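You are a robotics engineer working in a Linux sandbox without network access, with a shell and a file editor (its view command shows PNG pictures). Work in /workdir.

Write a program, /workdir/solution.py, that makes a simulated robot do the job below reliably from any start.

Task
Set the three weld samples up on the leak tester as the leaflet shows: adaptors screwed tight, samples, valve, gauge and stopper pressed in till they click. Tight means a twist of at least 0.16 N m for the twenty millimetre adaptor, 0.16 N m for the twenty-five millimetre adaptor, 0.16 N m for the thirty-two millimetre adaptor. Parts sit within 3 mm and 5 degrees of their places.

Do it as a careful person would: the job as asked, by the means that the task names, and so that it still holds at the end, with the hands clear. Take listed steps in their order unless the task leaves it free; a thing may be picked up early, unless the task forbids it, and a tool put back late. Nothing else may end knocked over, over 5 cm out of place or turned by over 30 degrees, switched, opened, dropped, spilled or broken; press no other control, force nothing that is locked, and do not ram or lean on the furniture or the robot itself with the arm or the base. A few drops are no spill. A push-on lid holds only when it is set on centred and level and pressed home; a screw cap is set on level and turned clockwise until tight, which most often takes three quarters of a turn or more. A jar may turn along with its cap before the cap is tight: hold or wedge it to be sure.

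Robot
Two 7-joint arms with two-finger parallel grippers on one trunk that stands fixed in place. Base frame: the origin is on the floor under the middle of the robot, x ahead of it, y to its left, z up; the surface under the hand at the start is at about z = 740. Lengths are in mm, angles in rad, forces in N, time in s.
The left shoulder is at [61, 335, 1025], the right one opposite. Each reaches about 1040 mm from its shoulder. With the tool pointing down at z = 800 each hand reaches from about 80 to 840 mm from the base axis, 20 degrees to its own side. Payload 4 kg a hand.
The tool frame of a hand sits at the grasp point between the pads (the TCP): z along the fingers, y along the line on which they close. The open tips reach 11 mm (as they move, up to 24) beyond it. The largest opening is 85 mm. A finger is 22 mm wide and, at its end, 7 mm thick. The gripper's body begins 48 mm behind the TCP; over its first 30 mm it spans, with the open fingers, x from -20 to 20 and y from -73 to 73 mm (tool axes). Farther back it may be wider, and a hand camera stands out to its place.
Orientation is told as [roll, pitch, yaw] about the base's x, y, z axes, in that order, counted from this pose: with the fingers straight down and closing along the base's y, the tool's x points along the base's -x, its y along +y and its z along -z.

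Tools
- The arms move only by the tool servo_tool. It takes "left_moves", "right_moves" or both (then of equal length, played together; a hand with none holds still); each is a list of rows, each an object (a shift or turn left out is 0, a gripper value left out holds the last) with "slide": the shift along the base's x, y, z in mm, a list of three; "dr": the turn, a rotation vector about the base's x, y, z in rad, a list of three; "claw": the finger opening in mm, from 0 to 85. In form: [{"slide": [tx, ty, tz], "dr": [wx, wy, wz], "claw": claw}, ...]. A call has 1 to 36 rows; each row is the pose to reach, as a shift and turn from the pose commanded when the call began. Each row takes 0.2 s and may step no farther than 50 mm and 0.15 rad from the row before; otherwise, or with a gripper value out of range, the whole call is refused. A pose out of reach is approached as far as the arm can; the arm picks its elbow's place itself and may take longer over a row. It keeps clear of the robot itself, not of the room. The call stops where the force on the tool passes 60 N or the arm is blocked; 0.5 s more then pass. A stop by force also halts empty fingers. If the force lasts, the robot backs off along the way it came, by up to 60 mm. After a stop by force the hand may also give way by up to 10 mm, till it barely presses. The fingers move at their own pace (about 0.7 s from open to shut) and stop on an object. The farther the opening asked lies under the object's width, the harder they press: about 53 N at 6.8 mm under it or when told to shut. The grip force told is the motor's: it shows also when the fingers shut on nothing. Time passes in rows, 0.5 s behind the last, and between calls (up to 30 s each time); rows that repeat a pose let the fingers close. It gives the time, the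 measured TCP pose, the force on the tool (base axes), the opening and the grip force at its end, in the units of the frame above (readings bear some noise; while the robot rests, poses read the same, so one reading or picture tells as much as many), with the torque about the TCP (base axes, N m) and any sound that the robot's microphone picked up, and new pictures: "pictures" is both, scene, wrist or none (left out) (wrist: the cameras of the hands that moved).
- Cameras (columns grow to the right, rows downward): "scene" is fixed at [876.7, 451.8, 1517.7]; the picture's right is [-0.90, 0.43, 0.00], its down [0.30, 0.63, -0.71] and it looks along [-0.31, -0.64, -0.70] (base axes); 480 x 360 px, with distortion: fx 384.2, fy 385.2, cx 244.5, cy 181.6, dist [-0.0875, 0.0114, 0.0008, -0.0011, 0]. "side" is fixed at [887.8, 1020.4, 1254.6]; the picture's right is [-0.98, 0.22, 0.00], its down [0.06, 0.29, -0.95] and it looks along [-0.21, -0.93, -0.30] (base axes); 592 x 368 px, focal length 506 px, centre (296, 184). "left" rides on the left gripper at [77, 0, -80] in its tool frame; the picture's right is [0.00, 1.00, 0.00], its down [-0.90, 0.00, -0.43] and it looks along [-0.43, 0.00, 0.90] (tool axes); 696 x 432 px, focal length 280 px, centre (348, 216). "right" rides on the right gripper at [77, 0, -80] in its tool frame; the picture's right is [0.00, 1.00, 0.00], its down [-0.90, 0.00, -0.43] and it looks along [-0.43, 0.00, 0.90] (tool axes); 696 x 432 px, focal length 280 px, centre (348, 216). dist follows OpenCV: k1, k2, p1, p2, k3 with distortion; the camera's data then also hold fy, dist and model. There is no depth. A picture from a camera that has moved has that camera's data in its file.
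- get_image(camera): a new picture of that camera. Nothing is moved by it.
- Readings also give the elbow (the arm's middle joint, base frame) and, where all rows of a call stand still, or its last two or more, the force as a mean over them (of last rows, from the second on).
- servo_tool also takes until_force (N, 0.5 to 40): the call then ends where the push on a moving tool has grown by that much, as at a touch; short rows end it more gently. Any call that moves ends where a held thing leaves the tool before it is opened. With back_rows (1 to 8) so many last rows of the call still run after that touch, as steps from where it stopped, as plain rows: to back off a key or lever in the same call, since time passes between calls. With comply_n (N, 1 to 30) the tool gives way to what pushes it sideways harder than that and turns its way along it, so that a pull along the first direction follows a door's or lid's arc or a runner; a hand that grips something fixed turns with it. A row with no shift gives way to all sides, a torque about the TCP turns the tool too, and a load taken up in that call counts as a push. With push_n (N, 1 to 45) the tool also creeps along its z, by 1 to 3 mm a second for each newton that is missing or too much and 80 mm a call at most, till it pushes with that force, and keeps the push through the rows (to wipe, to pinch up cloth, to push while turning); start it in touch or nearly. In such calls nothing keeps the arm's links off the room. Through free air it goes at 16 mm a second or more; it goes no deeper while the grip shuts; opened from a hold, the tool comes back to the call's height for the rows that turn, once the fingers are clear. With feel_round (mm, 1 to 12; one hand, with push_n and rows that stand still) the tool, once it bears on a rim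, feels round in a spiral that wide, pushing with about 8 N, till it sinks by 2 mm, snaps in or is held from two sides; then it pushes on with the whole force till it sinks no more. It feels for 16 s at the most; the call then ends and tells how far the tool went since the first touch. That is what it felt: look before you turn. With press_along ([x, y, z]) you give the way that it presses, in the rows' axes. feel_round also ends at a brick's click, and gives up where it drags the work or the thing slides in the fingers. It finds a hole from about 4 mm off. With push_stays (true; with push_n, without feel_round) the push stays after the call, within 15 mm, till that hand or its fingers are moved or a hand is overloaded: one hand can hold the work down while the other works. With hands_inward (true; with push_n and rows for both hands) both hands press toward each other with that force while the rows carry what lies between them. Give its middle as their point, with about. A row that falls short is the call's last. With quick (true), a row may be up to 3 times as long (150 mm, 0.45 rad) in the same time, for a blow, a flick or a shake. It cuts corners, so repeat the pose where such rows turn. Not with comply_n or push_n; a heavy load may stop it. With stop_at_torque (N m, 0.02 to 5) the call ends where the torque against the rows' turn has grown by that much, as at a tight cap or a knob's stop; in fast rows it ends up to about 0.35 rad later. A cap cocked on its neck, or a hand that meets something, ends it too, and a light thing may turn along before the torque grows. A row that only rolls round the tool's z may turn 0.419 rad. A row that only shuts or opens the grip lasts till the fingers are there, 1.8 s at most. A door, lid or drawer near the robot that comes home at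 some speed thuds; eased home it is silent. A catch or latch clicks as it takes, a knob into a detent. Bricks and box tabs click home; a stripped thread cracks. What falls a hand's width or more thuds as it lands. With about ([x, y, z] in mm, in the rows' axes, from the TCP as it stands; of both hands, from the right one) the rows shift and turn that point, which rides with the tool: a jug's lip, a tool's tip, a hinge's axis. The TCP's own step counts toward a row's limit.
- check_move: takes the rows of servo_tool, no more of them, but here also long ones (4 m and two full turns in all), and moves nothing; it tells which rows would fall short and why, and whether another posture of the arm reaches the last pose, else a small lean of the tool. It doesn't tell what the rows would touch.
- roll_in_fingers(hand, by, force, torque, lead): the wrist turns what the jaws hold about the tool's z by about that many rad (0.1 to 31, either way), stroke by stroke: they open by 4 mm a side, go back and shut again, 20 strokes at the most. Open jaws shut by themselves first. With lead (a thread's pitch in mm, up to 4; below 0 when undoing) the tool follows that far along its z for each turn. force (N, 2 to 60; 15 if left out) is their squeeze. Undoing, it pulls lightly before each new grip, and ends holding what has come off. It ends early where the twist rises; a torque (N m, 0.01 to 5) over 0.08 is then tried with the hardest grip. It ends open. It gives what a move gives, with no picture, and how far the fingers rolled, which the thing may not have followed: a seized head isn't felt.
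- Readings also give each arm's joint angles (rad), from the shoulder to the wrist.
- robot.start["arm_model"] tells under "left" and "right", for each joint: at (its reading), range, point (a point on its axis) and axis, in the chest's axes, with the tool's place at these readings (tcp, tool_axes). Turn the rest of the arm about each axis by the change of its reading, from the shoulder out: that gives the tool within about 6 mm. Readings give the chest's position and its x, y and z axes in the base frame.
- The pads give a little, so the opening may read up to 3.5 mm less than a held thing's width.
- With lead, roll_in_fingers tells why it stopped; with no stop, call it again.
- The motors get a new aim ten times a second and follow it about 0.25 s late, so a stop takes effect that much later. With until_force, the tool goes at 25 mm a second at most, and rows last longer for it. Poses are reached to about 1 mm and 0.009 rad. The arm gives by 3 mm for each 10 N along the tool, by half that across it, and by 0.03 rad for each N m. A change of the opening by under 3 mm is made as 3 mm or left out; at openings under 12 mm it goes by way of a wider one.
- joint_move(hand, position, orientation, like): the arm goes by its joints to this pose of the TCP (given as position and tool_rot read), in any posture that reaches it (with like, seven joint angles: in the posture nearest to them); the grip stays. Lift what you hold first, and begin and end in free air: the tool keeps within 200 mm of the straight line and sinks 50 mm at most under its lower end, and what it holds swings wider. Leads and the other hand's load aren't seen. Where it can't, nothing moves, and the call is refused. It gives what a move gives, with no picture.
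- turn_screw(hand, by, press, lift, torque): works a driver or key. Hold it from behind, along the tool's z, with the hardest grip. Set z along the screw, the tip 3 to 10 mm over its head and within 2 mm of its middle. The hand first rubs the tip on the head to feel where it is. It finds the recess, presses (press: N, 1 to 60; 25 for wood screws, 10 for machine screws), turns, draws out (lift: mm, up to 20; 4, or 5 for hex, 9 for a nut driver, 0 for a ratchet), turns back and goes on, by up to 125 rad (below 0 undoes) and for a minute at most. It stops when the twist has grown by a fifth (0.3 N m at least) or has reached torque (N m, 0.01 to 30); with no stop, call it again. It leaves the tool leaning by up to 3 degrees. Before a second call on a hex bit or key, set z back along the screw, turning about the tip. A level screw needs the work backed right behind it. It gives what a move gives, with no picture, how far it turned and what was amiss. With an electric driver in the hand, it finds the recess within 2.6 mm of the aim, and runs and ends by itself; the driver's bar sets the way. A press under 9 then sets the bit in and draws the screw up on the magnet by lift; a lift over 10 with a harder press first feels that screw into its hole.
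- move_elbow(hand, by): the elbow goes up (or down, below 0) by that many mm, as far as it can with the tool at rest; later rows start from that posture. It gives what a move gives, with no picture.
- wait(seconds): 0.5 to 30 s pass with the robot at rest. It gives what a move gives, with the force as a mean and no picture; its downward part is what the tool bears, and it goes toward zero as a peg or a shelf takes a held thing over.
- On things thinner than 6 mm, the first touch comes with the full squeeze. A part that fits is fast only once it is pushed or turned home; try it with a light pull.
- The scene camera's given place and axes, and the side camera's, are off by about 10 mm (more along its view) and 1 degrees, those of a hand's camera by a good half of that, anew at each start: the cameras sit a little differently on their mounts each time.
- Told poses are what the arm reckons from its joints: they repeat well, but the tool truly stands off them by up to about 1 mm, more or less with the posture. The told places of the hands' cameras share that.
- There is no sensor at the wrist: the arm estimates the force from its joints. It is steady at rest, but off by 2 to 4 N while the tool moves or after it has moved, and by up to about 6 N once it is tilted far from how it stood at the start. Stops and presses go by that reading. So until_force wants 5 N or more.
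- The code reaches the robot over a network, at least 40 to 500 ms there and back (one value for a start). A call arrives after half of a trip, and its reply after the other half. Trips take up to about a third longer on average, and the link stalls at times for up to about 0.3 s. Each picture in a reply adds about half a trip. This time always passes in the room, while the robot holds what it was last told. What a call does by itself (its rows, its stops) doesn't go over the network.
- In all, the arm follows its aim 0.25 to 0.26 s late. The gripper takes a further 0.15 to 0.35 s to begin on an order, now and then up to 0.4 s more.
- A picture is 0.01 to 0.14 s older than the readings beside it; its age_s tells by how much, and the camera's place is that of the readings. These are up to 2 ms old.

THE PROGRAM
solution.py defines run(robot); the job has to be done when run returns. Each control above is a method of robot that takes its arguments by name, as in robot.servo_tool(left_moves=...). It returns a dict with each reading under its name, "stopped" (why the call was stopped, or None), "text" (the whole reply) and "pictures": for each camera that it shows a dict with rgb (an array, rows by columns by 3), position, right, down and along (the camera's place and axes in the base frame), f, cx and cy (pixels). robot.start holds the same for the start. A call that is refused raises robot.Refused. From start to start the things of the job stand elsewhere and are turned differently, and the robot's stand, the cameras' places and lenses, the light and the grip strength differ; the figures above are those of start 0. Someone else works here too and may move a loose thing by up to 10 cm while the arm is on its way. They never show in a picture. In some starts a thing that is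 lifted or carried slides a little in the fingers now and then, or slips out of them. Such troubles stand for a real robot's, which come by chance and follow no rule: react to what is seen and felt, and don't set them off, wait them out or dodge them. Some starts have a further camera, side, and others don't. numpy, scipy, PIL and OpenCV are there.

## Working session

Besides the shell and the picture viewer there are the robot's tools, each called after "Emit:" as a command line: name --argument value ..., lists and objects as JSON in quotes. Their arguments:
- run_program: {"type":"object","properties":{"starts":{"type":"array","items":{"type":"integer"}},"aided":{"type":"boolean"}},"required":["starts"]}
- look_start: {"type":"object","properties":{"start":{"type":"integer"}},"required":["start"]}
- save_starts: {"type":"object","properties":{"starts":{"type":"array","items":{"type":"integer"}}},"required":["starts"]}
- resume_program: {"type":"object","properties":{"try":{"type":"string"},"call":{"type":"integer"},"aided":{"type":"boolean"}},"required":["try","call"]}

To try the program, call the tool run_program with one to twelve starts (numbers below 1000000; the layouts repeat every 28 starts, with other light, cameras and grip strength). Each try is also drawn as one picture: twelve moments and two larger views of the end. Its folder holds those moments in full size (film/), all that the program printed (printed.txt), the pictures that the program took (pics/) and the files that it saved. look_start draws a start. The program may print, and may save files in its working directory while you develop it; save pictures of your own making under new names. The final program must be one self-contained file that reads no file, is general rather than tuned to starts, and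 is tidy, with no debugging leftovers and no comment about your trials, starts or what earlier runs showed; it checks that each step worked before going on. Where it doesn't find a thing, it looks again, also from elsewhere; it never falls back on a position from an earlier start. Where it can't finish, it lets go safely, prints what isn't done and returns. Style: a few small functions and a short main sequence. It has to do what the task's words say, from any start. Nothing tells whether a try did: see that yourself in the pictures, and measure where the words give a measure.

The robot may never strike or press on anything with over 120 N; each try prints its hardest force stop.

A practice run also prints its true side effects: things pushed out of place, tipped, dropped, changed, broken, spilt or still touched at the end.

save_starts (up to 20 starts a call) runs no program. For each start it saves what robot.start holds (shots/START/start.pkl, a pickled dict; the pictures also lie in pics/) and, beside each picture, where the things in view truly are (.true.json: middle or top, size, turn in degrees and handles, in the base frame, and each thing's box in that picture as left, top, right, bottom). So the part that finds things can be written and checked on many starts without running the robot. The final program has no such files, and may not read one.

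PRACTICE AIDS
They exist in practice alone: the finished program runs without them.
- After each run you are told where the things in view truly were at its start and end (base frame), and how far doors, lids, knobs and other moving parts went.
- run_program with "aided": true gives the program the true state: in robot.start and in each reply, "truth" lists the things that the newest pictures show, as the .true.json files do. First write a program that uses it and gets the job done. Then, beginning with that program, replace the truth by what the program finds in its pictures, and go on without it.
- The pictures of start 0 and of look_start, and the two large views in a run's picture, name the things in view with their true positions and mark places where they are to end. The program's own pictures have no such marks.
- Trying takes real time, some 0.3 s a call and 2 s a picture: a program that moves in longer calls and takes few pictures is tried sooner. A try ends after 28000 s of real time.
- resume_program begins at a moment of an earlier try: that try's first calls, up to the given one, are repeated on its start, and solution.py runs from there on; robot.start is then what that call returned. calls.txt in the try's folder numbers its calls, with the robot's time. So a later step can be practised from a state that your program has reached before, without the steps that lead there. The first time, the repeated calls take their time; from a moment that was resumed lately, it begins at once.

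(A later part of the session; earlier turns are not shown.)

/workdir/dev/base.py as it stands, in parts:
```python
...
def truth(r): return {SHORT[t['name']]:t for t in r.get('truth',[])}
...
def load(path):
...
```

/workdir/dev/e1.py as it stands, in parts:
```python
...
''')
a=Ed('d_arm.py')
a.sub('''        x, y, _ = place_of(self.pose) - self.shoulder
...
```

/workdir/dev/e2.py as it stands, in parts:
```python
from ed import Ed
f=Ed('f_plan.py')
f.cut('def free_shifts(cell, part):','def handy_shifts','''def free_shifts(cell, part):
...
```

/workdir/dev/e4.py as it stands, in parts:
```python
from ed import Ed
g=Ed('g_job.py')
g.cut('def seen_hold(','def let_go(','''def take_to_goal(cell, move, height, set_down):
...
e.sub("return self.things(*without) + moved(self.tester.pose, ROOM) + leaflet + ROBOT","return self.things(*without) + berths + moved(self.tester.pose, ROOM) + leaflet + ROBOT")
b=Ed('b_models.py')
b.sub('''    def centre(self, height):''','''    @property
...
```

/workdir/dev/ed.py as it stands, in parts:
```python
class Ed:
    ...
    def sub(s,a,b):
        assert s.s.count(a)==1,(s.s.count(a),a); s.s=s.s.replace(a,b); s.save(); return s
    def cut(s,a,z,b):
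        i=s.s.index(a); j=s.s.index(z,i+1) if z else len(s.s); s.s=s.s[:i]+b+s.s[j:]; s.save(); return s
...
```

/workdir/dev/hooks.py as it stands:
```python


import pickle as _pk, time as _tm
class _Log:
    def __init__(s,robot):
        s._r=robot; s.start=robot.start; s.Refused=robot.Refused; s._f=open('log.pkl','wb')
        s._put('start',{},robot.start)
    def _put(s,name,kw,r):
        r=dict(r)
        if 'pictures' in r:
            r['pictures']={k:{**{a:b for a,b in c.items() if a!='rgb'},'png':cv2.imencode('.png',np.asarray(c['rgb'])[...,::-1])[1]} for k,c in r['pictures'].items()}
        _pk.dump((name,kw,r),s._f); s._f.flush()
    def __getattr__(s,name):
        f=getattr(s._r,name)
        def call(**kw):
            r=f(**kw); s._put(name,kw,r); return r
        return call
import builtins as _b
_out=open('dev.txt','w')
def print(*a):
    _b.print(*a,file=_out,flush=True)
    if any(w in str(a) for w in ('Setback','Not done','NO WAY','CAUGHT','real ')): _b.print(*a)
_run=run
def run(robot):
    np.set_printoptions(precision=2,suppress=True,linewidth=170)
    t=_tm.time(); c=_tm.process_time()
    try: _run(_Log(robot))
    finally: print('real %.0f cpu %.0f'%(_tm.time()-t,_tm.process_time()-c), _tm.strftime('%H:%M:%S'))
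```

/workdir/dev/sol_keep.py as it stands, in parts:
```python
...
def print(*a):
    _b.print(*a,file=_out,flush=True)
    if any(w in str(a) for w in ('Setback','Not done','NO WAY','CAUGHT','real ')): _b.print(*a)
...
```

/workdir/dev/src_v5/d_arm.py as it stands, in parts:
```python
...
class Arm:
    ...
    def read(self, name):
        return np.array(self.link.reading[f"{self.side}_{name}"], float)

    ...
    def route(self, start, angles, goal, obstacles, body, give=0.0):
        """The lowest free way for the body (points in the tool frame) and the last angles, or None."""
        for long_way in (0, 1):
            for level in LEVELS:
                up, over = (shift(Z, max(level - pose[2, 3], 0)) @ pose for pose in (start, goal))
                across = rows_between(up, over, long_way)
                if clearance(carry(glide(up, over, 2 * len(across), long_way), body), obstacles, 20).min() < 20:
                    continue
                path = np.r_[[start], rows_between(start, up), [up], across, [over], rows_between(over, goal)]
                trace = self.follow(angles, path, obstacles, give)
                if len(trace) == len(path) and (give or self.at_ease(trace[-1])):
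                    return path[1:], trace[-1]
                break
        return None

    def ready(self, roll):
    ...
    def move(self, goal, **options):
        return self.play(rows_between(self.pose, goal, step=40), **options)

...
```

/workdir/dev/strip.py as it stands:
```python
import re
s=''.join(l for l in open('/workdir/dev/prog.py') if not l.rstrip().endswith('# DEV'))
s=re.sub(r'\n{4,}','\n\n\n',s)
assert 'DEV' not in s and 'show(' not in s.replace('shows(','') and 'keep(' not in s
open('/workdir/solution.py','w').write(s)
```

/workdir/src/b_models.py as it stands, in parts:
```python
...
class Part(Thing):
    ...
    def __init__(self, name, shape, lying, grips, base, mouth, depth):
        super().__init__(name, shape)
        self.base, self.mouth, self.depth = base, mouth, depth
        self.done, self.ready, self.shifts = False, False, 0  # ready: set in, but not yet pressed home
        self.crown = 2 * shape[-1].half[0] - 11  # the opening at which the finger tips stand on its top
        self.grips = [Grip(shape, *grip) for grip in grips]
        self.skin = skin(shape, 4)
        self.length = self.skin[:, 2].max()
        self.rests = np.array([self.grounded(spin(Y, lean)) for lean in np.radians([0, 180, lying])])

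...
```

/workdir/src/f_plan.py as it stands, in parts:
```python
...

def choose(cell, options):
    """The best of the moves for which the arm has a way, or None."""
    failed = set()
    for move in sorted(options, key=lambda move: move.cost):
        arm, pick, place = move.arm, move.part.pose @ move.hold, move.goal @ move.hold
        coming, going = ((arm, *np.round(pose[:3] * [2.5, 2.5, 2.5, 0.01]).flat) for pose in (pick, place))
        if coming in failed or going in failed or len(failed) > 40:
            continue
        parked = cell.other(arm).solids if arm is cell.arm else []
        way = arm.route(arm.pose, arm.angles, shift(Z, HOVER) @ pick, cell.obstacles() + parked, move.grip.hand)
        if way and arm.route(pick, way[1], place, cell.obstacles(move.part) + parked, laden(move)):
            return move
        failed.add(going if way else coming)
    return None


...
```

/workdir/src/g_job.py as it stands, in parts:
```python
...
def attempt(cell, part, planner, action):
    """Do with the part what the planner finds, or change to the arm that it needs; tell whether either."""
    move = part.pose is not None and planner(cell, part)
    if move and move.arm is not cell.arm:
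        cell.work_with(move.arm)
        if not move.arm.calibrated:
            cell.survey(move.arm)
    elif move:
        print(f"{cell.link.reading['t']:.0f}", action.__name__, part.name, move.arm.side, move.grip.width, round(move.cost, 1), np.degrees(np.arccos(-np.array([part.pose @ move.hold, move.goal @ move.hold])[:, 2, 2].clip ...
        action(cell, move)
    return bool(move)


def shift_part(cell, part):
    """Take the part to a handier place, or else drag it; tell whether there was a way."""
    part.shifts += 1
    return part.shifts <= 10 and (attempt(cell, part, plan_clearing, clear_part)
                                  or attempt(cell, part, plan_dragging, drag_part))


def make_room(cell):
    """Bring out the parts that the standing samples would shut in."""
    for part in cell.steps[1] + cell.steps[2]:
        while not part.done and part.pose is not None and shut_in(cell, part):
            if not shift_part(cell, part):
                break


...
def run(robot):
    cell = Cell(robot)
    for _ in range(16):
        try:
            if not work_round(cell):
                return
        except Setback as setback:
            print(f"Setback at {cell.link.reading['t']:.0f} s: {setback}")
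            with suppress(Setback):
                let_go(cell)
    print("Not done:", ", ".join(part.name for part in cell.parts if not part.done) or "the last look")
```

```bash
cd /workdir/dev; cat > e5.py <<'EOF'
from ed import Ed
f=Ed('f_plan.py')
f.sub('''def choose(cell, options):''','''def handicap(move):
    """How often a move much like this one has gone wrong with the part."""
    axes = (move.part.pose @ move.hold)[:3, :3]
    return sum(arm is move.arm and np.sum(axes * tool[:3, :3]) > 2.7 for arm, tool in move.part.failures)


def choose(cell, options):''')
f.sub("key=lambda move: move.cost):","key=lambda move: move.cost + 0.7 * handicap(move)):")
b=Ed('b_models.py')
b.sub('''        self.done, self.ready, self.shifts = False, False, 0  # ready: set in, but not yet pressed home
''','''        self.done, self.ready = False, False  # ready: set in, but not yet pressed home
        self.shifts, self.failures = 0, []
''')
g=Ed('g_job.py')
g.sub('''        action(cell, move)
    return bool(move)''','''        tool = part.pose @ move.hold
        try:
            action(cell, move)
        except Setback:
            part.failures.append((move.arm, tool))
            raise
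    return bool(move)''')
g.cut('''    part.shifts += 1''','''def make_room''','''    shifted = part.shifts < 12 and (attempt(cell, part, plan_clearing, clear_part)
                                    or attempt(cell, part, plan_dragging, drag_part))
    part.shifts += shifted
    return shifted


''')
g.sub("for _ in range(16):","for _ in range(24):")
d=Ed('d_arm.py')
d.sub('''                    return path[1:], trace[-1]
                break
''','''                    return path[1:], trace[-1]
                if not give:
                    break
''')
EOF
python3 e5.py; sh build.sh; cat > t49.py <<'EOF'
from data import *
for path in sorted(glob.glob('/workdir/runs/'+sys.argv[1]+'_*')):
    L=load(path+'/log.pkl'); out=path.split('/')[-1]
    lines=open(path+'/dev.txt').read().split('\n')
    tw=[l.split()[1:4] for l in lines if 'twist' in l]
    out+=' twist '+' '.join('%.2f'%(float(b)-(float(a)+float(c))/2) for a,b,c in tw)
    t0=min([float(l.split()[0]) for l in lines if '_part' in l and 'adaptor' not in l]+[1e9])
    for key in ('a20','a25','a32'):
        y=[truth(r)[key]['yaw'] for n,kw,r in L if r['t']>t0 and key in truth(r)]
        if y: out+=f' {key} {y[0]-min(y):.0f}/{max(y)-y[0]:.0f}'
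    heard={str(r.get('heard')) for n,kw,r in L}
    F=max(norm(r[h+'_force']) for n,kw,r in L for h in ('left','right'))
    print(out,heard,'Fmax %.0f'%F)
EOF
python3 t49.py 025; python3 t39.py 025 val,sto,gau,s20,s25,s32 2>&1 | cut -c1-200 | head -80
```

```text
1514 solution.py
025_start28 twist 0.70 0.59 {'None'} Fmax 15
025_start30 twist 0.60 0.49 0.34 a20 0/0 a25 0/0 a32 0/0 {'snap', 'None'} Fmax 46
025_start31 twist 0.57 0.47 0.54 a20 0/0 a25 0/0 a32 0/0 {'snap', 'None'} Fmax 45
025_start34 twist 0.59 0.77 0.76 a20 0/0 a25 0/0 a32 0/0 {'snap', 'None'} Fmax 38
025_start36 twist 0.58 0.83 0.69 a20 0/0 a25 0/0 a32 0/0 {'snap', 'None'} Fmax 32
025_start37 twist 0.39 0.76 0.93 a20 0/0 a25 0/0 a32 0/0 {'snap', 'None'} Fmax 31
025_start38 twist 0.41 0.88 0.61 a20 0/0 a25 0/0 a32 0/0 {'snap', 'None'} Fmax 38
025_start41 twist 0.68 1.43 0.39 a20 0/0 a25 0/0 a32 0/0 {'snap', 'None'} Fmax 46
025_start44 twist 0.84 0.62 0.70 a20 0/0 a25 0/0 a32 0/0 {'snap', 'None'} Fmax 40
025_start45 twist 0.53 0.35 0.51 a20 0/0 a25 0/0 a32 0/0 {'snap', 'None'} Fmax 32
025_start46 twist 0.24 0.61 0.85 0.41 a20 0/0 a25 0/0 a32 0/0 {'snap', 'None'} Fmax 38
025_start48 twist 0.67 0.62 0.67 a20 0/0 a25 0/0 a32 0/1 {'snap', 'None'} Fmax 40
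025_start30 val 16@76:97/1>95/1 10@0:95/0>95/0 17@1:95/0>94/1 24@1:94/1>93/0 31@1:93/0>89/0*
025_start30 sto F10@17:97/0>89/4B 16@17:88/3>88/3 10@1:88/0>88/0 17@0:88/0>88/0 24@1:88/0>87/0*
025_start30 gau 16@1:114/0>114/0 10@9:114/0>114/0 17@9:114/0>114/0 24@10:114/0>114/0 31@10:114/0>114/0 38@10:114/0>113/0*
025_start30 s20 16@90:31/1>31/1 10@0:32/0>31/0 17@0:31/0>31/0 24@1:31/0>31/0 31@1:31/0>31/0 38@1:31/0>31/0 45@1:31/0>31/0 10@0:31/0>31/0 17@0:31/0>31/0 24@1:31/0>31/0 24@0:31/0>31/0 10@0:31/0>31/0 17@
025_start30 s25 16@75:37/0>37/0 10@9:38/0>37/0 17@9:37/0>37/1 24@10:37/1>37/1 31@10:37/1>37/2 38@11:37/2>37/3 45@11:37/3>36/0*
025_start30 s32 16@76:35/1>34/1 10@18:34/0>34/1 17@18:34/1>34/1 24@18:34/1>34/1 31@19:34/1>33/0*
025_start31 val 16@76:95/1>94/1 10@9:94/1>94/2 17@9:94/2>93/3 24@9:93/3>90/2*
025_start31 sto 16@0:88/1>87/0*
025_start31 gau 16@61:114/1>114/0 10@9:114/0>114/0 17@9:114/0>114/1 24@10:114/1>114/1 31@10:114/1>113/0*
025_start31 s20 16@76:31/0>31/0 10@9:32/0>31/0 17@9:31/0>31/0 24@9:31/0>31/1 31@9:31/1>31/1 38@10:31/1>30/0*
025_start31 s25 16@76:38/2>38/2 10@0:37/0>37/0 17@0:37/0>37/0 24@0:37/0>37/0 31@1:37/0>37/0 38@1:37/0>37/0 45@1:37/0>36/0*
025_start31 s32 16@40:34/0>34/0 10@0:34/0>34/0 17@1:34/0>34/0 24@1:34/0>34/0 31@1:34/0>33/0*
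025_start34 val 16@91:98/1>94/0 10@0:94/1>94/1 17@1:94/1>94/1 24@1:94/1>89/1*
025_start34 sto 16@1:88/1>87/1 10@0:88/0>88/0 17@1:88/0>88/1 24@1:88/1>87/0*
025_start34 gau 16@1:114/0>114/0 10@0:114/0>114/0 17@1:114/0>114/0 24@1:114/0>113/0*
025_start34 s20 16@91:31/1>31/1 10@0:31/0>31/0 17@0:31/0>31/0 24@1:31/0>31/0 31@1:31/0>31/1 38@1:31/1>30/0*
025_start34 s25 16@76:37/0>37/0 10@0:38/0>37/0 17@1:37/0>37/0 24@1:37/0>37/0 31@1:37/0>37/0 38@1:37/0>36/0*
025_start34 s32 16@50:34/1>34/1 10@0:34/0>34/0 17@0:34/0>34/1 24@0:34/1>33/0*
025_start36 val 16@90:98/2>95/2 10@9:95/1>95/2 17@10:95/2>94/2 24@10:94/2>93/2 31@10:93/2>89/0*
025_start36 sto 16@17:88/2>87/2 10@0:88/0>88/0 17@0:88/0>88/0 24@1:88/0>87/0 31@1:87/0>87/0*
025_start36 gau F10@91:123/2>114/2B 16@0:114/1>114/1 10@9:114/0>114/0 17@9:114/0>114/1 24@9:114/1>113/0*
025_start36 s20 F10@91:46/1>32/1B 16@91:31/1>31/1 10@9:31/0>31/1 17@9:31/1>31/1 24@10:31/1>31/2 31@10:31/2>30/1*
025_start36 s25 16@76:37/0>37/0 10@1:37/0>37/0 17@1:37/0>37/0 24@1:37/0>37/0 31@1:37/0>36/0*
025_start36 s32 16@40:34/0>34/0 10@0:34/0>34/0 17@0:34/0>34/1 24@1:34/1>34/1 31@1:34/1>33/0*
025_start37 val 16@61:94/2>94/2 10@0:94/1>94/1 17@0:94/1>94/1 24@1:94/1>90/1*
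025_start37 sto 16@16:88/0>87/0*
025_start37 gau 16@0:114/0>114/0 10@0:114/0>114/0 17@1:114/0>113/0*
025_start37 s20 16@16:31/2>31/2 10@0:31/0>31/0 17@0:31/0>31/0 24@0:31/0>31/0 31@1:31/0>30/0*
025_start37 s25 F10@60:54/4>38/4B 16@60:38/4>37/3 10@0:38/0>37/0 17@0:37/0>37/0 24@0:37/0>37/1 31@0:37/1>36/0*
025_start37 s32 16@40:34/1>34/1 10@0:34/0>34/0 17@0:34/0>34/0 24@1:34/0>34/0 31@1:34/0>33/0*
025_start38 val 16@76:97/1>95/1 10@0:95/1>94/1 17@0:94/1>94/1 24@0:94/1>93/1 31@0:93/1>89/0*
025_start38 sto 16@16:88/1>87/0*
025_start38 gau 16@0:114/0>114/0 10@0:114/0>114/0 17@1:114/0>114/0 24@1:114/0>114/1 31@1:114/1>113/0*
025_start38 s20 16@61:31/1>31/1 10@0:31/0>31/0 17@1:31/0>31/1 24@1:31/1>31/0 31@1:31/0>30/0*
025_start38 s25 16@75:37/1>37/1 10@0:37/0>37/0 17@0:37/0>37/0 24@1:37/0>37/0 31@1:37/0>36/0*
025_start38 s32 F10@30:49/1>34/1 16@30:34/1>34/1 10@0:34/0>34/0 17@1:34/0>34/0 24@1:34/0>34/0 31@1:34/0>34/0 38@1:34/0>33/0*
025_start41 val 16@75:98/1>95/0 10@0:95/1>95/2 17@0:95/2>95/3 24@1:95/3>94/2 31@1:94/2>93/2 38@1:93/2>89/0*
025_start41 sto 16@0:88/0>88/0 10@0:88/0>88/0 17@1:88/0>88/0 24@1:88/0>87/1 31@1:87/1>87/0*
025_start41 gau 16@0:114/0>114/0 10@0:114/0>114/0 17@1:114/0>114/0 24@1:114/0>114/1 31@1:114/1>113/0*
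025_start41 s20 16@75:31/0>31/0 10@0:31/0>31/0 17@0:31/0>31/0 24@0:31/0>30/0*
025_start41 s25 F10@76:52/1>38/2 16@76:38/2>37/2 10@0:37/0>37/0 17@0:37/0>37/0 24@0:37/0>37/0 31@1:37/0>37/0 38@1:37/0>37/0 45@1:37/0>36/0*
025_start41 s32 16@60:34/1>34/1 10@0:34/0>34/1 17@1:34/1>34/0 24@1:34/0>33/0*
025_start44 val 16@51:94/1>93/1 10@0:93/0>93/0 17@0:93/0>89/0*
025_start44 sto 16@0:88/0>87/0*
025_start44 gau 16@0:114/0>114/0 10@1:114/0>114/0 17@1:114/0>114/0 24@1:114/0>114/1 31@1:114/1>113/0*
025_start44 s20 16@76:31/1>30/0*
025_start44 s25 16@30:37/1>37/1 10@0:37/0>37/0 17@0:37/0>37/0 24@1:37/0>37/0 31@1:37/0>36/0*
025_start44 s32 16@60:35/1>34/1 10@0:34/0>34/0 17@1:34/0>34/0 24@0:34/0>34/1 31@1:34/1>34/1 38@1:34/1>33/0*
025_start45 val 16@51:95/1>94/1 10@0:94/1>94/1 17@0:94/1>93/1 24@0:93/1>89/1*
025_start45 sto 16@1:88/0>88/0 10@0:88/0>88/0 17@1:88/0>88/0 24@1:88/0>88/0 31@1:88/0>87/0*
025_start45 gau 16@40:114/1>114/1 10@0:114/0>114/0 17@1:114/0>114/0 24@1:114/0>114/0 31@1:114/0>113/0*
025_start45 s20 F10@76:48/3>49/8 16@76:31/0>31/0 10@0:32/1>31/1 17@0:31/1>31/0 24@1:31/0>31/1 31@1:31/1>30/0*
025_start45 s25 16@91:37/1>37/1 10@0:37/0>37/0 17@0:37/0>37/0 24@1:37/0>37/0 31@1:37/0>36/0*
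025_start45 s32 16@76:34/2>34/2 10@0:34/0>34/0 17@0:34/0>34/1 24@0:34/1>33/0*
025_start46 val 16@76:95/1>94/1 10@18:94/1>94/3 17@18:94/3>89/1*
025_start46 sto F10@17:96/0>88/0B 16@17:88/0>88/0 10@0:88/0>88/0 17@0:88/0>88/0 24@0:88/0>88/0 31@1:88/0>87/0*
025_start46 gau F10@30:125/1>114/1B 16@31:114/1>114/0 10@17:114/0>114/1 17@18:114/1>114/0 24@19:114/0>114/0 31@19:114/0>113/2 38@20:113/2>113/0*
025_start46 s20 16@76:31/2>31/2 10@18:31/0>31/1 17@18:31/1>31/2 24@19:31/2>30/0*
025_start46 s25 16@91:37/1>37/1 10@9:37/0>37/1 17@9:37/1>37/0 24@10:37/0>37/1 31@10:37/1>36/0*
025_start46 s32 16@61:34/1>34/1 10@9:34/0>34/0 17@9:34/0>33/0*
025_start48 val 16@41:95/0>94/1 10@0:94/1>94/1 17@0:94/1>93/1 24@0:93/1>89/0*
025_start48 sto F10@16:99/1>88/1B 16@16:88/1>88/1 10@0:88/0>88/0 17@0:88/0>88/0 24@0:88/0>88/0 31@0:88/0>87/0*
025_start48 gau 16@0:114/0>114/0 10@0:114/0>114/0 17@0:114/0>114/0 24@0:114/0>114/0 31@0:114/0>113/2 38@0:113/2>113/0*
025_start48 s20 16@60:31/1>31/1 10@0:32/0>31/0 17@1:31/0>31/0 24@1:31/0>31/0 31@1:31/0>30/0*
025_start48 s25 16@90:37/1>37/1 10@0:37/0>37/0 17@1:37/0>37/0 24@1:37/0>37/0 31@1:37/0>37/0 38@1:37/0>36/0*
025_start48 s32 F10@90:48/1>34/0 16@91:34/0>34/0 10@0:34/0>34/0 17@0:34/0>34/0 24@0:34/0>34/1 31@0:34/1>33/0*
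```

```bash
cd /workdir; ls; ls dev | head -100; wc -l src/*.py; cat dev/build.sh
```

```text
dev
pics
runs
shots
solution.py
src
start0
all.sh
ba.py
base.py
bed.py
bed_old.txt
bed_out.txt
bench0.pkl
build.sh
cells
cells_old
data.py
e1.py
e2.py
e3.py
e4.py
e5.py
ed.py
exp.py
fin.py
hooks.py
joints.py
kept.py
known.txt
lay.py
m.png
m2.png
mk_exp.py
mont.py
moves.py
nopark12.pkl
nopark15.pkl
nopark16.pkl
nopark18.pkl
nopark2.pkl
nopark25.pkl
nopark26.pkl
nopark7.pkl
o0.txt
o1.txt
prog.py
resume_lib.py
slides.pkl
sol_keep.py
src_v1
src_v2
src_v3
src_v4
src_v5
state.py
strip.py
t1.py
t10.py
t11.py
t12.py
t13.py
t14.py
t15.py
t16.py
t17.py
t18.py
t18v.py
t19.py
t2.py
t20.py
t21.py
t22.py
t23.py
t24.py
t25.py
t26.py
t27.py
t28.py
t29.py
t3.py
t30.py
t31.py
t32.py
t33.py
t34.py
t35.py
t36.py
t37.py
t38.py
t39.py
t4.py
t40.py
t41.py
t42.py
t43.py
t44.py
t45.py
t46.py
t47.py
t48.py
t49.py
t5.py
t6.py
t7.py
t8.py
t9.py
  179 src/a_geometry.py
  170 src/b_models.py
  252 src/c_vision.py
  198 src/d_arm.py
  161 src/e_cell.py
  196 src/f_plan.py
  330 src/g_job.py
 1486 total
cd /workdir
cat src/[a-z]_*.py > dev/prog.py
if [ "$1" = clean ]; then python3 dev/strip.py; else cat dev/prog.py $1 dev/hooks.py > solution.py; fi
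python3 -c "import ast;ast.parse(open('solution.py').read())" && wc -l solution.py
```

```bash
cd /workdir; cat src/f_plan.py
```

```text
# ---------------------------------------------------------------- planning a part's move

HOVER = 55.0
Move = namedtuple("Move", "cost arm part grip hold goal")


def tilt_cost(downward, steepest=1.65):
    tilt = np.arccos(np.clip(downward, -1, 1))
    return np.where(tilt < steepest, 0.5 * tilt ** 2, np.inf)


def rate(cell, part, grip, poses, holds, costs):
    """Add to the costs (one for each arm) how awkward it is to hold the part so at these poses.

    Gives the indices of the best ones that leave the hand free to come and go, and their costs."""
    obstacles, tools = cell.obstacles(part), poses @ holds
    costs = costs + np.transpose([arm.strain(tools) for arm in cell.arms])
    index, tightness = np.arange(len(tools)), np.zeros(len(tools))
    for thinning, count in ((13, 15000), (1, 700)):
        index = index[cheapest(costs[index].min(1) + tightness[index], count)]
        if len(index):
            fingers = clearance(carry(tools[index], grip.fingers[::thinning]), obstacles, 7)
            body = clearance(carry(tools[index], grip.body[::thinning]), obstacles, 25)
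            lifted = inv(poses[index]) @ shift(Z, np.array([[6], [16], [30]])) @ tools[index]
            own = clearance(carry(lifted, grip.open_pads[::thinning]), part.shape).min(0)
            tightness[index] = (7 - fingers) / 8 + (25 - body) / 30
            index = index[(fingers > 1.5) & (body > 6) & (own > 1.5)]
    return index, costs[index] + tightness[index, None]


def pair_up(cell, part, grip, goals, holds, costs):
    """The moves that leave the hand free at their goals, of those that do so at their start."""
    index, costs = rate(cell, part, grip, goals, holds, costs + [cell.change_cost(arm) for arm in cell.arms])
    return [Move(cost, arm, part, grip, holds[row], goals[row])
            for row, both in zip(index, costs) for arm, cost in zip(cell.arms, both) if cost < np.inf]


def moves(cell, part, grip, goals, goal_costs, steepest):
    """The moves by which this grip can take the part to one of the goals."""
    fingers = grip.holds[:, :3, 2]
    placing = goal_costs + tilt_cost(-fingers @ goals[:, 2, :3].T, steepest)
    picking = grip.costs + tilt_cost(-fingers @ part.pose[2, :3], 1.1) + placing.min(1)
    poses = np.broadcast_to(part.pose, grip.holds.shape)
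    picks, costs = rate(cell, part, grip, poses, grip.holds, picking[:, None])
    rows, ends = np.nonzero(np.isfinite(placing[picks]))
    extra = placing[picks[rows], ends] - placing.min(1)[picks[rows]]
    return pair_up(cell, part, grip, goals[ends], grip.holds[picks[rows]], costs[rows] + extra[:, None])


def laden(move):
    """Points on the hand and the part that it holds, in the tool frame."""
    return np.r_[move.grip.hand, carry(inv(move.hold), move.part.skin[::7])]


def handicap(move):
    """How often a move much like this one has gone wrong with the part."""
    axes = (move.part.pose @ move.hold)[:3, :3]
    return sum(arm is move.arm and np.sum(axes * tool[:3, :3]) > 2.7 for arm, tool in move.part.failures)


def choose(cell, options):
    """The best of the moves for which the arm has a way, or None."""
    failed = set()
    for move in sorted(options, key=lambda move: move.cost + 0.7 * handicap(move)):
        arm, pick, place = move.arm, move.part.pose @ move.hold, move.goal @ move.hold
        coming, going = ((arm, *np.round(pose[:3] * [2.5, 2.5, 2.5, 0.01]).flat) for pose in (pick, place))
        if coming in failed or going in failed or len(failed) > 40:
            continue
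        parked = cell.other(arm).solids if arm is cell.arm else []
        way = arm.route(arm.pose, arm.angles, shift(Z, HOVER) @ pick, cell.obstacles() + parked, move.grip.hand)
        if way and arm.route(pick, way[1], place, cell.obstacles(move.part) + parked, laden(move)):
            return move
        failed.add(going if way else coming)
    return None


def plan(cell, part, goals, goal_costs, steepest=1.65):
    return choose(cell, [move for grip in part.grips for move in moves(cell, part, grip, goals, goal_costs, steepest)])


def plan_fitting(cell, part):
    """The best move of the part straight to its seat; the gauge's dial should look to the front."""
    heading = turn_of(cell.tester.pose)[2]
    askew = circle(24) - PI
    costs = (askew != 0) * (1.5 + 0.2 * abs(askew)) * isinstance(part, Gauge)
    goals = part.seat @ spin(Z, heading + PI + askew)
    return plan(cell, part, goals, costs, 0.3 if isinstance(part, Adaptor) else 1.65)


def lowest(tools, grip):
    """The height of the gripper's lowest point at each of the tool poses."""
    return (tools[:, 2, :3] @ np.r_[grip.fingers, grip.body].T).min(1) + tools[:, 2, 3]


def handy_hold(grip, attitude):
    """The hold by which a part that rests so on a bare table is best taken and stood up."""
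    tools, fingers = attitude @ grip.holds, grip.holds[:, :3, 2]
    costs = grip.costs + tilt_cost(-tools[:, 2, 2]) + tilt_cost(-fingers[:, 2]) + abs(tools[:, 2, 1])
    return grip.holds[np.argmin(np.where(lowest(tools, grip) > 3, costs, np.inf))]


def plan_clearing(cell, part):
    """The best move of the part to another free place, from where it will be handy to take."""
    standing, _, lying = part.rests
    squat, upright = isinstance(part, (Adaptor, Stopper)), part.pose[2, 2] > 0.9
    attitudes = [(standing, 0)] if squat or upright else []
    attitudes += [] if upright else [(lying @ spin(Z, over), 3 * squat) for over in (0, PI)]
    u, v, heading = grid(range(-190, -60, 20), range(-330, 340, 20), circle(12)).T
    spots, grip = frame(np.c_[u, v, 0 * u], np.outer(heading, Z)), part.grips[0]
    goals, goal_costs = [], []
    for attitude, cost in attitudes:
        outline, poses = carry(spots @ attitude, part.skin[::15]), cell.tester.pose @ spots @ attitude
        room = clearance(carry(poses, part.skin[::15]), cell.things(), 40)
        usable = (room > 8) & (outline[..., 0] > -205).all(1) & (abs(outline[..., 1]) < 365).all(1)
        costs = np.where(usable, cost + (40 - room) / 25 + np.hypot(u, v) / 400, np.inf)
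        holds = np.broadcast_to(handy_hold(grip, attitude), poses.shape)
        index, costs = rate(cell, part, grip, poses, holds, costs[:, None])
        best = cheapest(costs.min(1), 200)[::2]
        goals, goal_costs = goals + list(poses[index[best]]), goal_costs + list(costs.min(1)[best])
    return plan(cell, part, np.array(goals), np.array(goal_costs)) if goals else None


def free_shifts(cell, part):
    """The shifts of the part along the table that run into nothing, and how much room each gains."""
    shifts = np.multiply.outer(np.arange(0, 65, 5), spin(Z, circle(16))[:, :3, 0])
    points = carry(frame(shifts) @ part.pose, part.skin[::3])
    u, v, _ = carry(inv(cell.tester.pose), part.middle + shifts).transpose(2, 0, 1)
    rooms = np.array([clearance(points, cell.things(part)), clearance(points, cell.leaflet_room),
                      np.minimum(np.minimum(u + 225, 385 - abs(v)), 45)])
    least = np.minimum(rooms[:, 0, 0], [2, 6, 45]) - 1
    free = np.cumprod((rooms > least[:, None, None]).all(0), 0) > 0
    return shifts[2:][free[2:]], (rooms - rooms[:, :1]).sum(0)[2:][free[2:]]


def handy_shifts(cell, part):
    """The best free shifts and their costs: those that let the fingers get round it, then the roomy ones."""
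    (shifts, gains), grip = free_shifts(cell, part), part.grips[0]
    tools = part.pose @ grip.holds
    costs = grip.costs + tilt_cost(-tools[:, 2, 2], 1.1)
    usable = np.flatnonzero(np.isfinite(costs) & (lowest(tools, grip) > cell.tester.pose[2, 3] + 2))
    ends, rows = pairs(range(len(shifts)), usable[::len(usable) // 400 + 1])
    costs = costs[rows] + norm(shifts[ends], axis=1) / 80
    index, costs = rate(cell, part, grip, frame(shifts[ends]) @ part.pose, grip.holds[rows], costs[:, None])
    best = np.where(gains > 8, 30 - gains / 5, np.inf)
    np.minimum.at(best, ends[index], costs.min(1))
    return shifts[cheapest(best, 60)], best[cheapest(best, 60)]


def touches(part, gap):
    """Tool poses with the finger tips on top of the part: flat, or leaning on their lower edge."""
    side, lean = grid(circle(36), np.arange(-8, 9) * 0.15).T
    points, top = carry(part.pose, part.skin), place_of(part.pose @ shift(Z, part.grips[0].middle))
    top[2] = points[norm((points - top)[:, :2], axis=1) < 26, 2].max()
    return frame(top) @ spin(Z, side) @ spin(Y, PI + lean) @ shift(X, 11 * np.sign(lean)) @ shift(Z, -finger_reach(gap))


def plan_pressing(cell, part):
    """The best way to set the finger tips on a part that is ready to be pressed home."""
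    if not (part.ready and part.in_mouth):
        return None
    tools = touches(part, part.crown)
    poses, costs = np.broadcast_to(part.pose, tools.shape), 10 * tilt_cost(-tools[:, 2:3, 2], 0.8)
    return choose(cell, pair_up(cell, part, Fingers(part.crown, 0), poses, inv(part.pose) @ tools, costs))


def plan_dragging(cell, part):
    """The best drag of the part under the finger tips toward a place where it can be taken.

    As far as a round part rolls, the tips have to go twice as far; they soon run off it."""
    axis, upright = part.pose[:3, 2], abs(part.pose[2, 2]) > 0.7
    tips, tools, (shifts, costs) = Fingers(0, 0), touches(part, 0), handy_shifts(cell, part)
    across = unit(np.cross(axis, Z)) * (not upright and not isinstance(part, Gauge))
    shifts = shifts / np.maximum(abs(shifts @ across) / 18, 1)[:, None]
    ends, rows = pairs(range(len(shifts)), range(len(tools)))
    rolled = np.outer(shifts[ends] @ across, across)
    holds = inv(part.pose) @ frame(-rolled / 2) @ tools[rows]
    costs = costs[ends] + 3 * tilt_cost(-tools[rows, 2, 2]) + abs(np.sum(rolled * tools[rows, :3, 1], 1)) / 30
    index, costs = rate(cell, part, tips, np.broadcast_to(part.pose, holds.shape), holds, costs[:, None])
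    goals = frame((shifts[ends] + rolled)[index]) @ part.pose
    return choose(cell, pair_up(cell, part, tips, goals, holds[index], costs))


def shut_in(cell, part):
    """Whether the part couldn't be fitted once those of its own step and the steps before are in."""
    poses = [other.pose for other in cell.parts]
    for step in cell.steps:
        for other in step:
            other.pose = other.pose if other is part or other.done else other.seat
        if part in step:
            break
    move = plan_fitting(cell, part)
    for other, pose in zip(cell.parts, poses):
        other.pose = pose
    return move is None
```

```bash
cd /workdir; cat src/g_job.py
```

```text
# ---------------------------------------------------------------- handling a part

DOWN = [0.0, 0.0, -1.0]
PITCH, THREAD = 2.0, 6.5  # an adaptor's lead per turn, and how far it travels till it is tight
FIRM = 0.3  # N m: the 0.16 that an adaptor needs, and what the reading may be off


def travel(cell, arm, goal, body, *without, claw=None):
    obstacles = cell.obstacles(*without) + cell.other(arm).solids
    for give in (0, 1):
        way = arm.route(arm.pose, arm.angles, goal, obstacles, body, give)
        if way:
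            return arm.run(way[0], claw)
    raise Setback(f"the {arm.side} hand has no free way")


def apart(part, one, other):
    return norm(carry(one, part.skin) - carry(other, part.skin), axis=1).max()


def descend(arm, goal):
    """Lower the hand toward the goal till it touches something; tell how far over the goal it stays."""
    for force in (6, 7):
        if arm.pose[2, 3] > goal[2, 3] + 1.5:
            arm.move(goal, until_force=force)
            show("descend", arm, goal)  # DEV
    return arm.pose[2, 3] - goal[2, 3]


def approach(cell, move):
    """Bring the open fingers over the part; if it lies loose, see from there where exactly."""
    arm, part, known = move.arm, move.part, move.part.pose
    travel(cell, arm, shift(Z, HOVER) @ known @ move.hold, move.grip.hand, claw=move.grip.opening)
    if not part.in_mouth:
        loose = (part, frame(part.middle), [5, 5, 0, 0, 0, 0.15])
        quality = fit([part], [cell.photo(arm)], cell.scenery(part), [loose], (16, 10, 6, 4, 3, 2))
        print("  again", round(quality, 2), round(apart(part, known, part.pose), 1))  # DEV
        keep("again", cell, arm, part, known)  # DEV
        if quality < 0.12 or apart(part, known, part.pose) > 12:
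            raise Setback(f"the {part.name} isn't where it was")
    arm.move(shift(Z, 35) @ part.pose @ move.hold)


def holding(move):
    return abs(move.arm.gap - move.grip.width) < 4


def shut(move):
    move.arm.servo([{"claw": move.grip.width - 8}])
    if not holding(move):
        raise Setback(f"the fingers don't hold the {move.part.name}")


def pick(cell, move):
    approach(cell, move)
    if descend(move.arm, move.part.pose @ move.hold) > 3:
        raise Setback(f"the fingers met something on their way to the {move.part.name}")
    shut(move)


def take_to_goal(cell, move, height, set_down):
    """Carry the part to this height over its goal and set it down there; failing that, put it back."""
    arm, part = move.arm, move.part
    try:
        travel(cell, arm, shift(Z, height) @ move.goal @ move.hold, laden(move), part)
        if not holding(move):
            raise Setback(f"the {part.name} has slipped out of the fingers")
        set_down(move)
    except Setback:
        if holding(move):
            with suppress(Setback):
                travel(cell, arm, shift(Z, 25) @ part.pose @ move.hold, laden(move), part)
            descend(arm, shift(Z, TABLE_HEIGHT - arm.pose[2, 3]) @ arm.pose)
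        raise


def let_go(cell):
    """Open the fingers, wider if they catch on something, and take the hand up and away."""
    arm = cell.arm
    for wider in (0, 12):
        if arm.gap < arm.opening + wider - 2:
            arm.servo([{"claw": min(arm.opening + wider, 85)}])
        if arm.pose[2, 3] > TABLE_HEIGHT + 260 or not arm.move(shift(Z, 35) @ arm.pose, until_force=10)["stopped"]:
            break
        print("CAUGHT", arm.read("force"))  # DEV
    cell.withdraw(arm)


def enter(move):
    """Lower the part into its base's mouth, feeling for it if it comes down on the rim."""
    arm, goal = move.arm, move.goal @ move.hold
    if descend(arm, goal) > ENTERED:
        arm.servo([{}], push_n=10, press_along=DOWN, feel_round=5)
        show("feel", arm, goal)  # DEV
    x, y, z = place_of(arm.pose - goal)
    if z > ENTERED or np.hypot(x, y) > 5.5:
        arm.servo([{"slide": [0, 0, 20]}, {"slide": [0, 0, 40]}])
        raise Setback(f"the {move.part.name} doesn't go in")


def free_rows(cell, move, path):
    """How many rows of a path with the part in its base's mouth the arm can play."""
    arm = move.arm
    room = clearance(carry(path, move.grip.hand), cell.obstacles(move.part) + cell.other(arm).solids)
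    free = path[:np.cumprod(np.isfinite(arm.strain(path)) & (room > 1.5)).sum()]
    trace = arm.follow(arm.angles, free, cell.obstacles())
    return max([row + 1 for row, joints in enumerate(trace) if arm.at_ease(joints)], default=1)


def swivel(cell, move):
    """Turn the part to its goal without taking it out of its base's mouth; tell whether the arm could."""
    arm, axis = move.arm, move.part.seat
    short = turn_of(move.goal @ inv(move.part.pose))[2]
    for angle in (short, short - np.copysign(2 * PI, short)):
        path = axis @ spin(Z, np.linspace(0, angle, int(abs(angle) / 0.13) + 2)) @ inv(axis) @ arm.pose
        if free_rows(cell, move, path) == len(path):
            arm.run(path)
            show(f"swivelled {angle:.1f}", arm, move.goal @ move.hold)  # DEV
            return True
    return False


def stroke(cell, move, way, height, **options):
    """Turn the hand about the adaptor's axis as far as it can; tell how far it did."""
    arm, axis = move.arm, move.part.seat
    start = turn_of(inv(axis) @ arm.pose @ inv(move.hold))[2]
    angles = way * 0.14 * np.arange(0.5, 36)
    heights = np.maximum(height + np.minimum(angles, 0) * PITCH / (2 * PI), 0)
    path = axis @ spin(Z, start + angles) @ shift(Z, heights) @ move.hold
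    arm.play(path[:free_rows(cell, move, path)], **options)
    return (way * (turn_of(inv(axis) @ arm.pose @ inv(move.hold))[2] - start) + 0.5) % (2 * PI) - 0.5


def tighten(move, idle):
    """Twist on by a little, harder each time, and let go; gives the twist that the adaptor bore."""
    arm, axis, most = move.arm, move.part.seat, idle
    for angle in (0.06, 0.09, 0.12):
        if most - idle < 0.6:
            arm.move(axis @ spin(Z, -angle) @ inv(axis) @ arm.pose)
            most = max(most, arm.read("torque")[2])
    arm.servo([{"claw": move.grip.opening}])
    print("   twist", idle, most, arm.read("torque")[2], arm.link.reading.get("heard", ""))  # DEV
    return most - (idle + arm.read("torque")[2]) / 2


def screw(cell, move):
    """Turn the adaptor clockwise, stroke by stroke, till it is down and bears a firm twist."""
    arm, left = move.arm, np.clip((move.arm.pose - move.goal @ move.hold)[2, 3], 0, THREAD)
    for _ in range(25):
        idle, turned = arm.read("torque")[2], stroke(cell, move, -1, max(left, 0), stop_at_torque=0.45)
        left -= turned * PITCH / (2 * PI)
        show(f"turn {turned:.2f} {left:.1f}", arm, move.goal @ move.hold)  # DEV
        if left > (2 if arm.link.reading["stopped"] else -2):
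            arm.servo([{"claw": move.grip.opening}])
        elif tighten(move, idle) > FIRM:
            return
        if left < -9:
            break
        stroke(cell, move, 1, max(left, 0))
        shut(move)
    raise Setback(f"the {move.part.name} doesn't get tight")


def push(arm, spot, forces, until_click=False):
    """Push down with one force after the other, keeping over the spot while the arm gives sideways."""
    clicks, aside, give = arm.link.clicks, np.zeros(3), np.zeros(3)
    for force in forces:
        rows = [{"slide": (share * (-give * force - aside)).tolist()} for share in (0.4, 0.7, 0.9, 1, 1, 1, 1)]
        stopped = arm.servo(rows, push_n=force, press_along=DOWN)["stopped"]
        show(f"push {force}", arm, spot)  # DEV
        if stopped or (until_click and arm.link.clicks > clicks):
            break
        aside = -give * force
        give = give + 0.7 * place_of(arm.pose - spot) * [1, 1, 0] / force


def wiggle(arm, force, width):
    """Rock the part under the finger tips in a spiral, out and in again, to free it if it is canted."""
    share = np.linspace(0, 1, 36)
    path = place_of(spin(Z, 6 * PI * share) @ shift(X, width * np.sin(PI * share)))
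    arm.servo([{"slide": point.tolist()} for point in path], push_n=force, press_along=DOWN)
    show(f"wiggle {force}", arm)  # DEV


def fit_part(cell, move):
    """Screw an adaptor on; set another part in its base's mouth, and seat it with a push."""
    part, clicks = move.part, cell.link.clicks
    pick(cell, move)
    if not part.in_mouth or (isinstance(part, Gauge) and not swivel(cell, move)):
        take_to_goal(cell, move, part.depth + 14, enter)
    part.pose = move.goal
    if isinstance(part, Adaptor):
        screw(cell, move)
        part.done = True
    elif not isinstance(part, Gauge) or move.goal[:3, 0] @ cell.tester.pose[:3, 0] < -0.99:
        push(move.arm, move.goal @ move.hold, (9, 16, 24, 32, 2) if part.ready else (9, 16, 2))
        show("seated", move.arm, move.goal @ move.hold)  # DEV
        part.done, part.ready = cell.link.clicks > clicks, True
    let_go(cell)


def press_part(cell, move):
    """Press the part down with the finger tips, ever harder, till it clicks."""
    arm, part, clicks = move.arm, move.part, cell.link.clicks
    part.ready, top = False, part.pose @ move.hold
    approach(cell, move)
    for width, force, shove in ((0, 0, 0), (5, 24, 3), (7, 32, 6)):
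        descend(arm, top)
        if width:
            push(arm, top, (10, 17, force))
            wiggle(arm, force, width)
        if cell.link.clicks == clicks:
            push(arm, top, (10, 17, 24, 31, 38, 45), until_click=True)
        if shove and cell.link.clicks == clicks:
            arm.servo([{"slide": [0, 0, -shove]}] * 3)
            show("shove", arm)  # DEV
        part.done, sunk = cell.link.clicks > clicks, top[2, 3] - arm.pose[2, 3]
        arm.servo([{"slide": [0, 0, 45]}])
        if part.done:
            return let_go(cell)
        if sunk > ENTERED:
            break
        arm.move(shift(Z, 20) @ top)
    raise Setback(f"the {part.name} doesn't click")


def clear_part(cell, move):
    """Put the part down where it will be handier to take."""
    pick(cell, move)
    take_to_goal(cell, move, 20, lambda move: descend(move.arm, shift(Z, -3) @ move.goal @ move.hold))
    move.part.pose = move.goal
    let_go(cell)


def drag_part(cell, move):
    """Drag the part along under the finger tips, and see where it has got to."""
    arm, part, way = move.arm, move.part, place_of(move.goal) - place_of(move.part.pose)
    approach(cell, move)
    descend(arm, shift(Z, -4) @ part.pose @ move.hold)
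    arm.servo([{}] * 3, push_n=6, press_along=DOWN)
    rows = [{"slide": (share * way).tolist()} for share in np.linspace(0, 1, int(norm(way) / 3) + 1)]
    arm.servo(rows, push_n=6, press_along=DOWN)
    show(f"dragged {way}", arm, move.goal @ move.hold)  # DEV
    arm.move(shift(Z, 20) @ arm.pose)
    let_go(cell)
    cell.survey(arm)


# ---------------------------------------------------------------- the job

def attempt(cell, part, planner, action):
    """Do with the part what the planner finds, or change to the arm that it needs; tell whether either."""
    move = part.pose is not None and planner(cell, part)
    if move and move.arm is not cell.arm:
        cell.work_with(move.arm)
        if not move.arm.calibrated:
            cell.survey(move.arm)
    elif move:
        print(f"{cell.link.reading['t']:.0f}", action.__name__, part.name, move.arm.side, move.grip.width, round(move.cost, 1), np.degrees(np.arccos(-np.array([part.pose @ move.hold, move.goal @ move.hold])[:, 2, 2].clip(-1, 1))).round())  # DEV
        tool = part.pose @ move.hold
        try:
            action(cell, move)
        except Setback:
            part.failures.append((move.arm, tool))
            raise
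    return bool(move)


def shift_part(cell, part):
    """Take the part to a handier place, or else drag it; tell whether there was a way."""
    shifted = part.shifts < 12 and (attempt(cell, part, plan_clearing, clear_part)
                                    or attempt(cell, part, plan_dragging, drag_part))
    part.shifts += shifted
    return shifted


def make_room(cell):
    """Bring out the parts that the standing samples would shut in."""
    for part in cell.steps[1] + cell.steps[2]:
        while not part.done and part.pose is not None and shut_in(cell, part):
            if not shift_part(cell, part):
                break


def do_step(cell, step):
    for _ in range(25):
        waiting = [part for part in step if not part.done and part.base.done]
        if not waiting:
            return
        if not (any(attempt(cell, part, plan_pressing, press_part) for part in waiting)
                or any(attempt(cell, part, plan_fitting, fit_part) for part in waiting)
                or any(shift_part(cell, part) for part in waiting)):
            break
    raise Setback("found no way to take the " + " or the ".join(part.name for part in waiting))


def work_round(cell):
    """Look the table over, and do the first step that isn't done; tell whether there was one."""
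    lost = cell.views and any(part.pose is None for part in cell.parts)
    cell.survey(cell.other(cell.arm) if lost else cell.arm)
    for step in cell.steps:
        if not all(part.done for part in step):
            if step is cell.steps[1]:
                make_room(cell)
            do_step(cell, step)
            return True
    return False


def show(tag, arm, goal=None):  # DEV
    r = arm.link.reading  # DEV
    print(" ", tag, r["t"], place_of(arm.pose) - (0 if goal is None else place_of(goal)), "F", arm.read("force"), "T", arm.read("torque")[2], "gap", arm.gap, r[arm.side + "_grip_force"], (r["stopped"] or "")[17:50], r.get("heard", ""))  # DEV


def keep(tag, cell, arm, part, pose):  # DEV
    import pickle  # DEV
    pickle.dump((tag, cell.link.reading["t"], arm.side, cell.parts.index(part), pose, cell.tester.pose, cell.leaflet.pose, [p.pose for p in cell.parts], arm.mount.pose), open("kept.pkl", "ab"))  # DEV


def run(robot):
    cell = Cell(robot)
    for _ in range(24):
        try:
            if not work_round(cell):
                return
        except Setback as setback:
            print(f"Setback at {cell.link.reading['t']:.0f} s: {setback}")
            with suppress(Setback):
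                let_go(cell)
    print("Not done:", ", ".join(part.name for part in cell.parts if not part.done) or "the last look")
```

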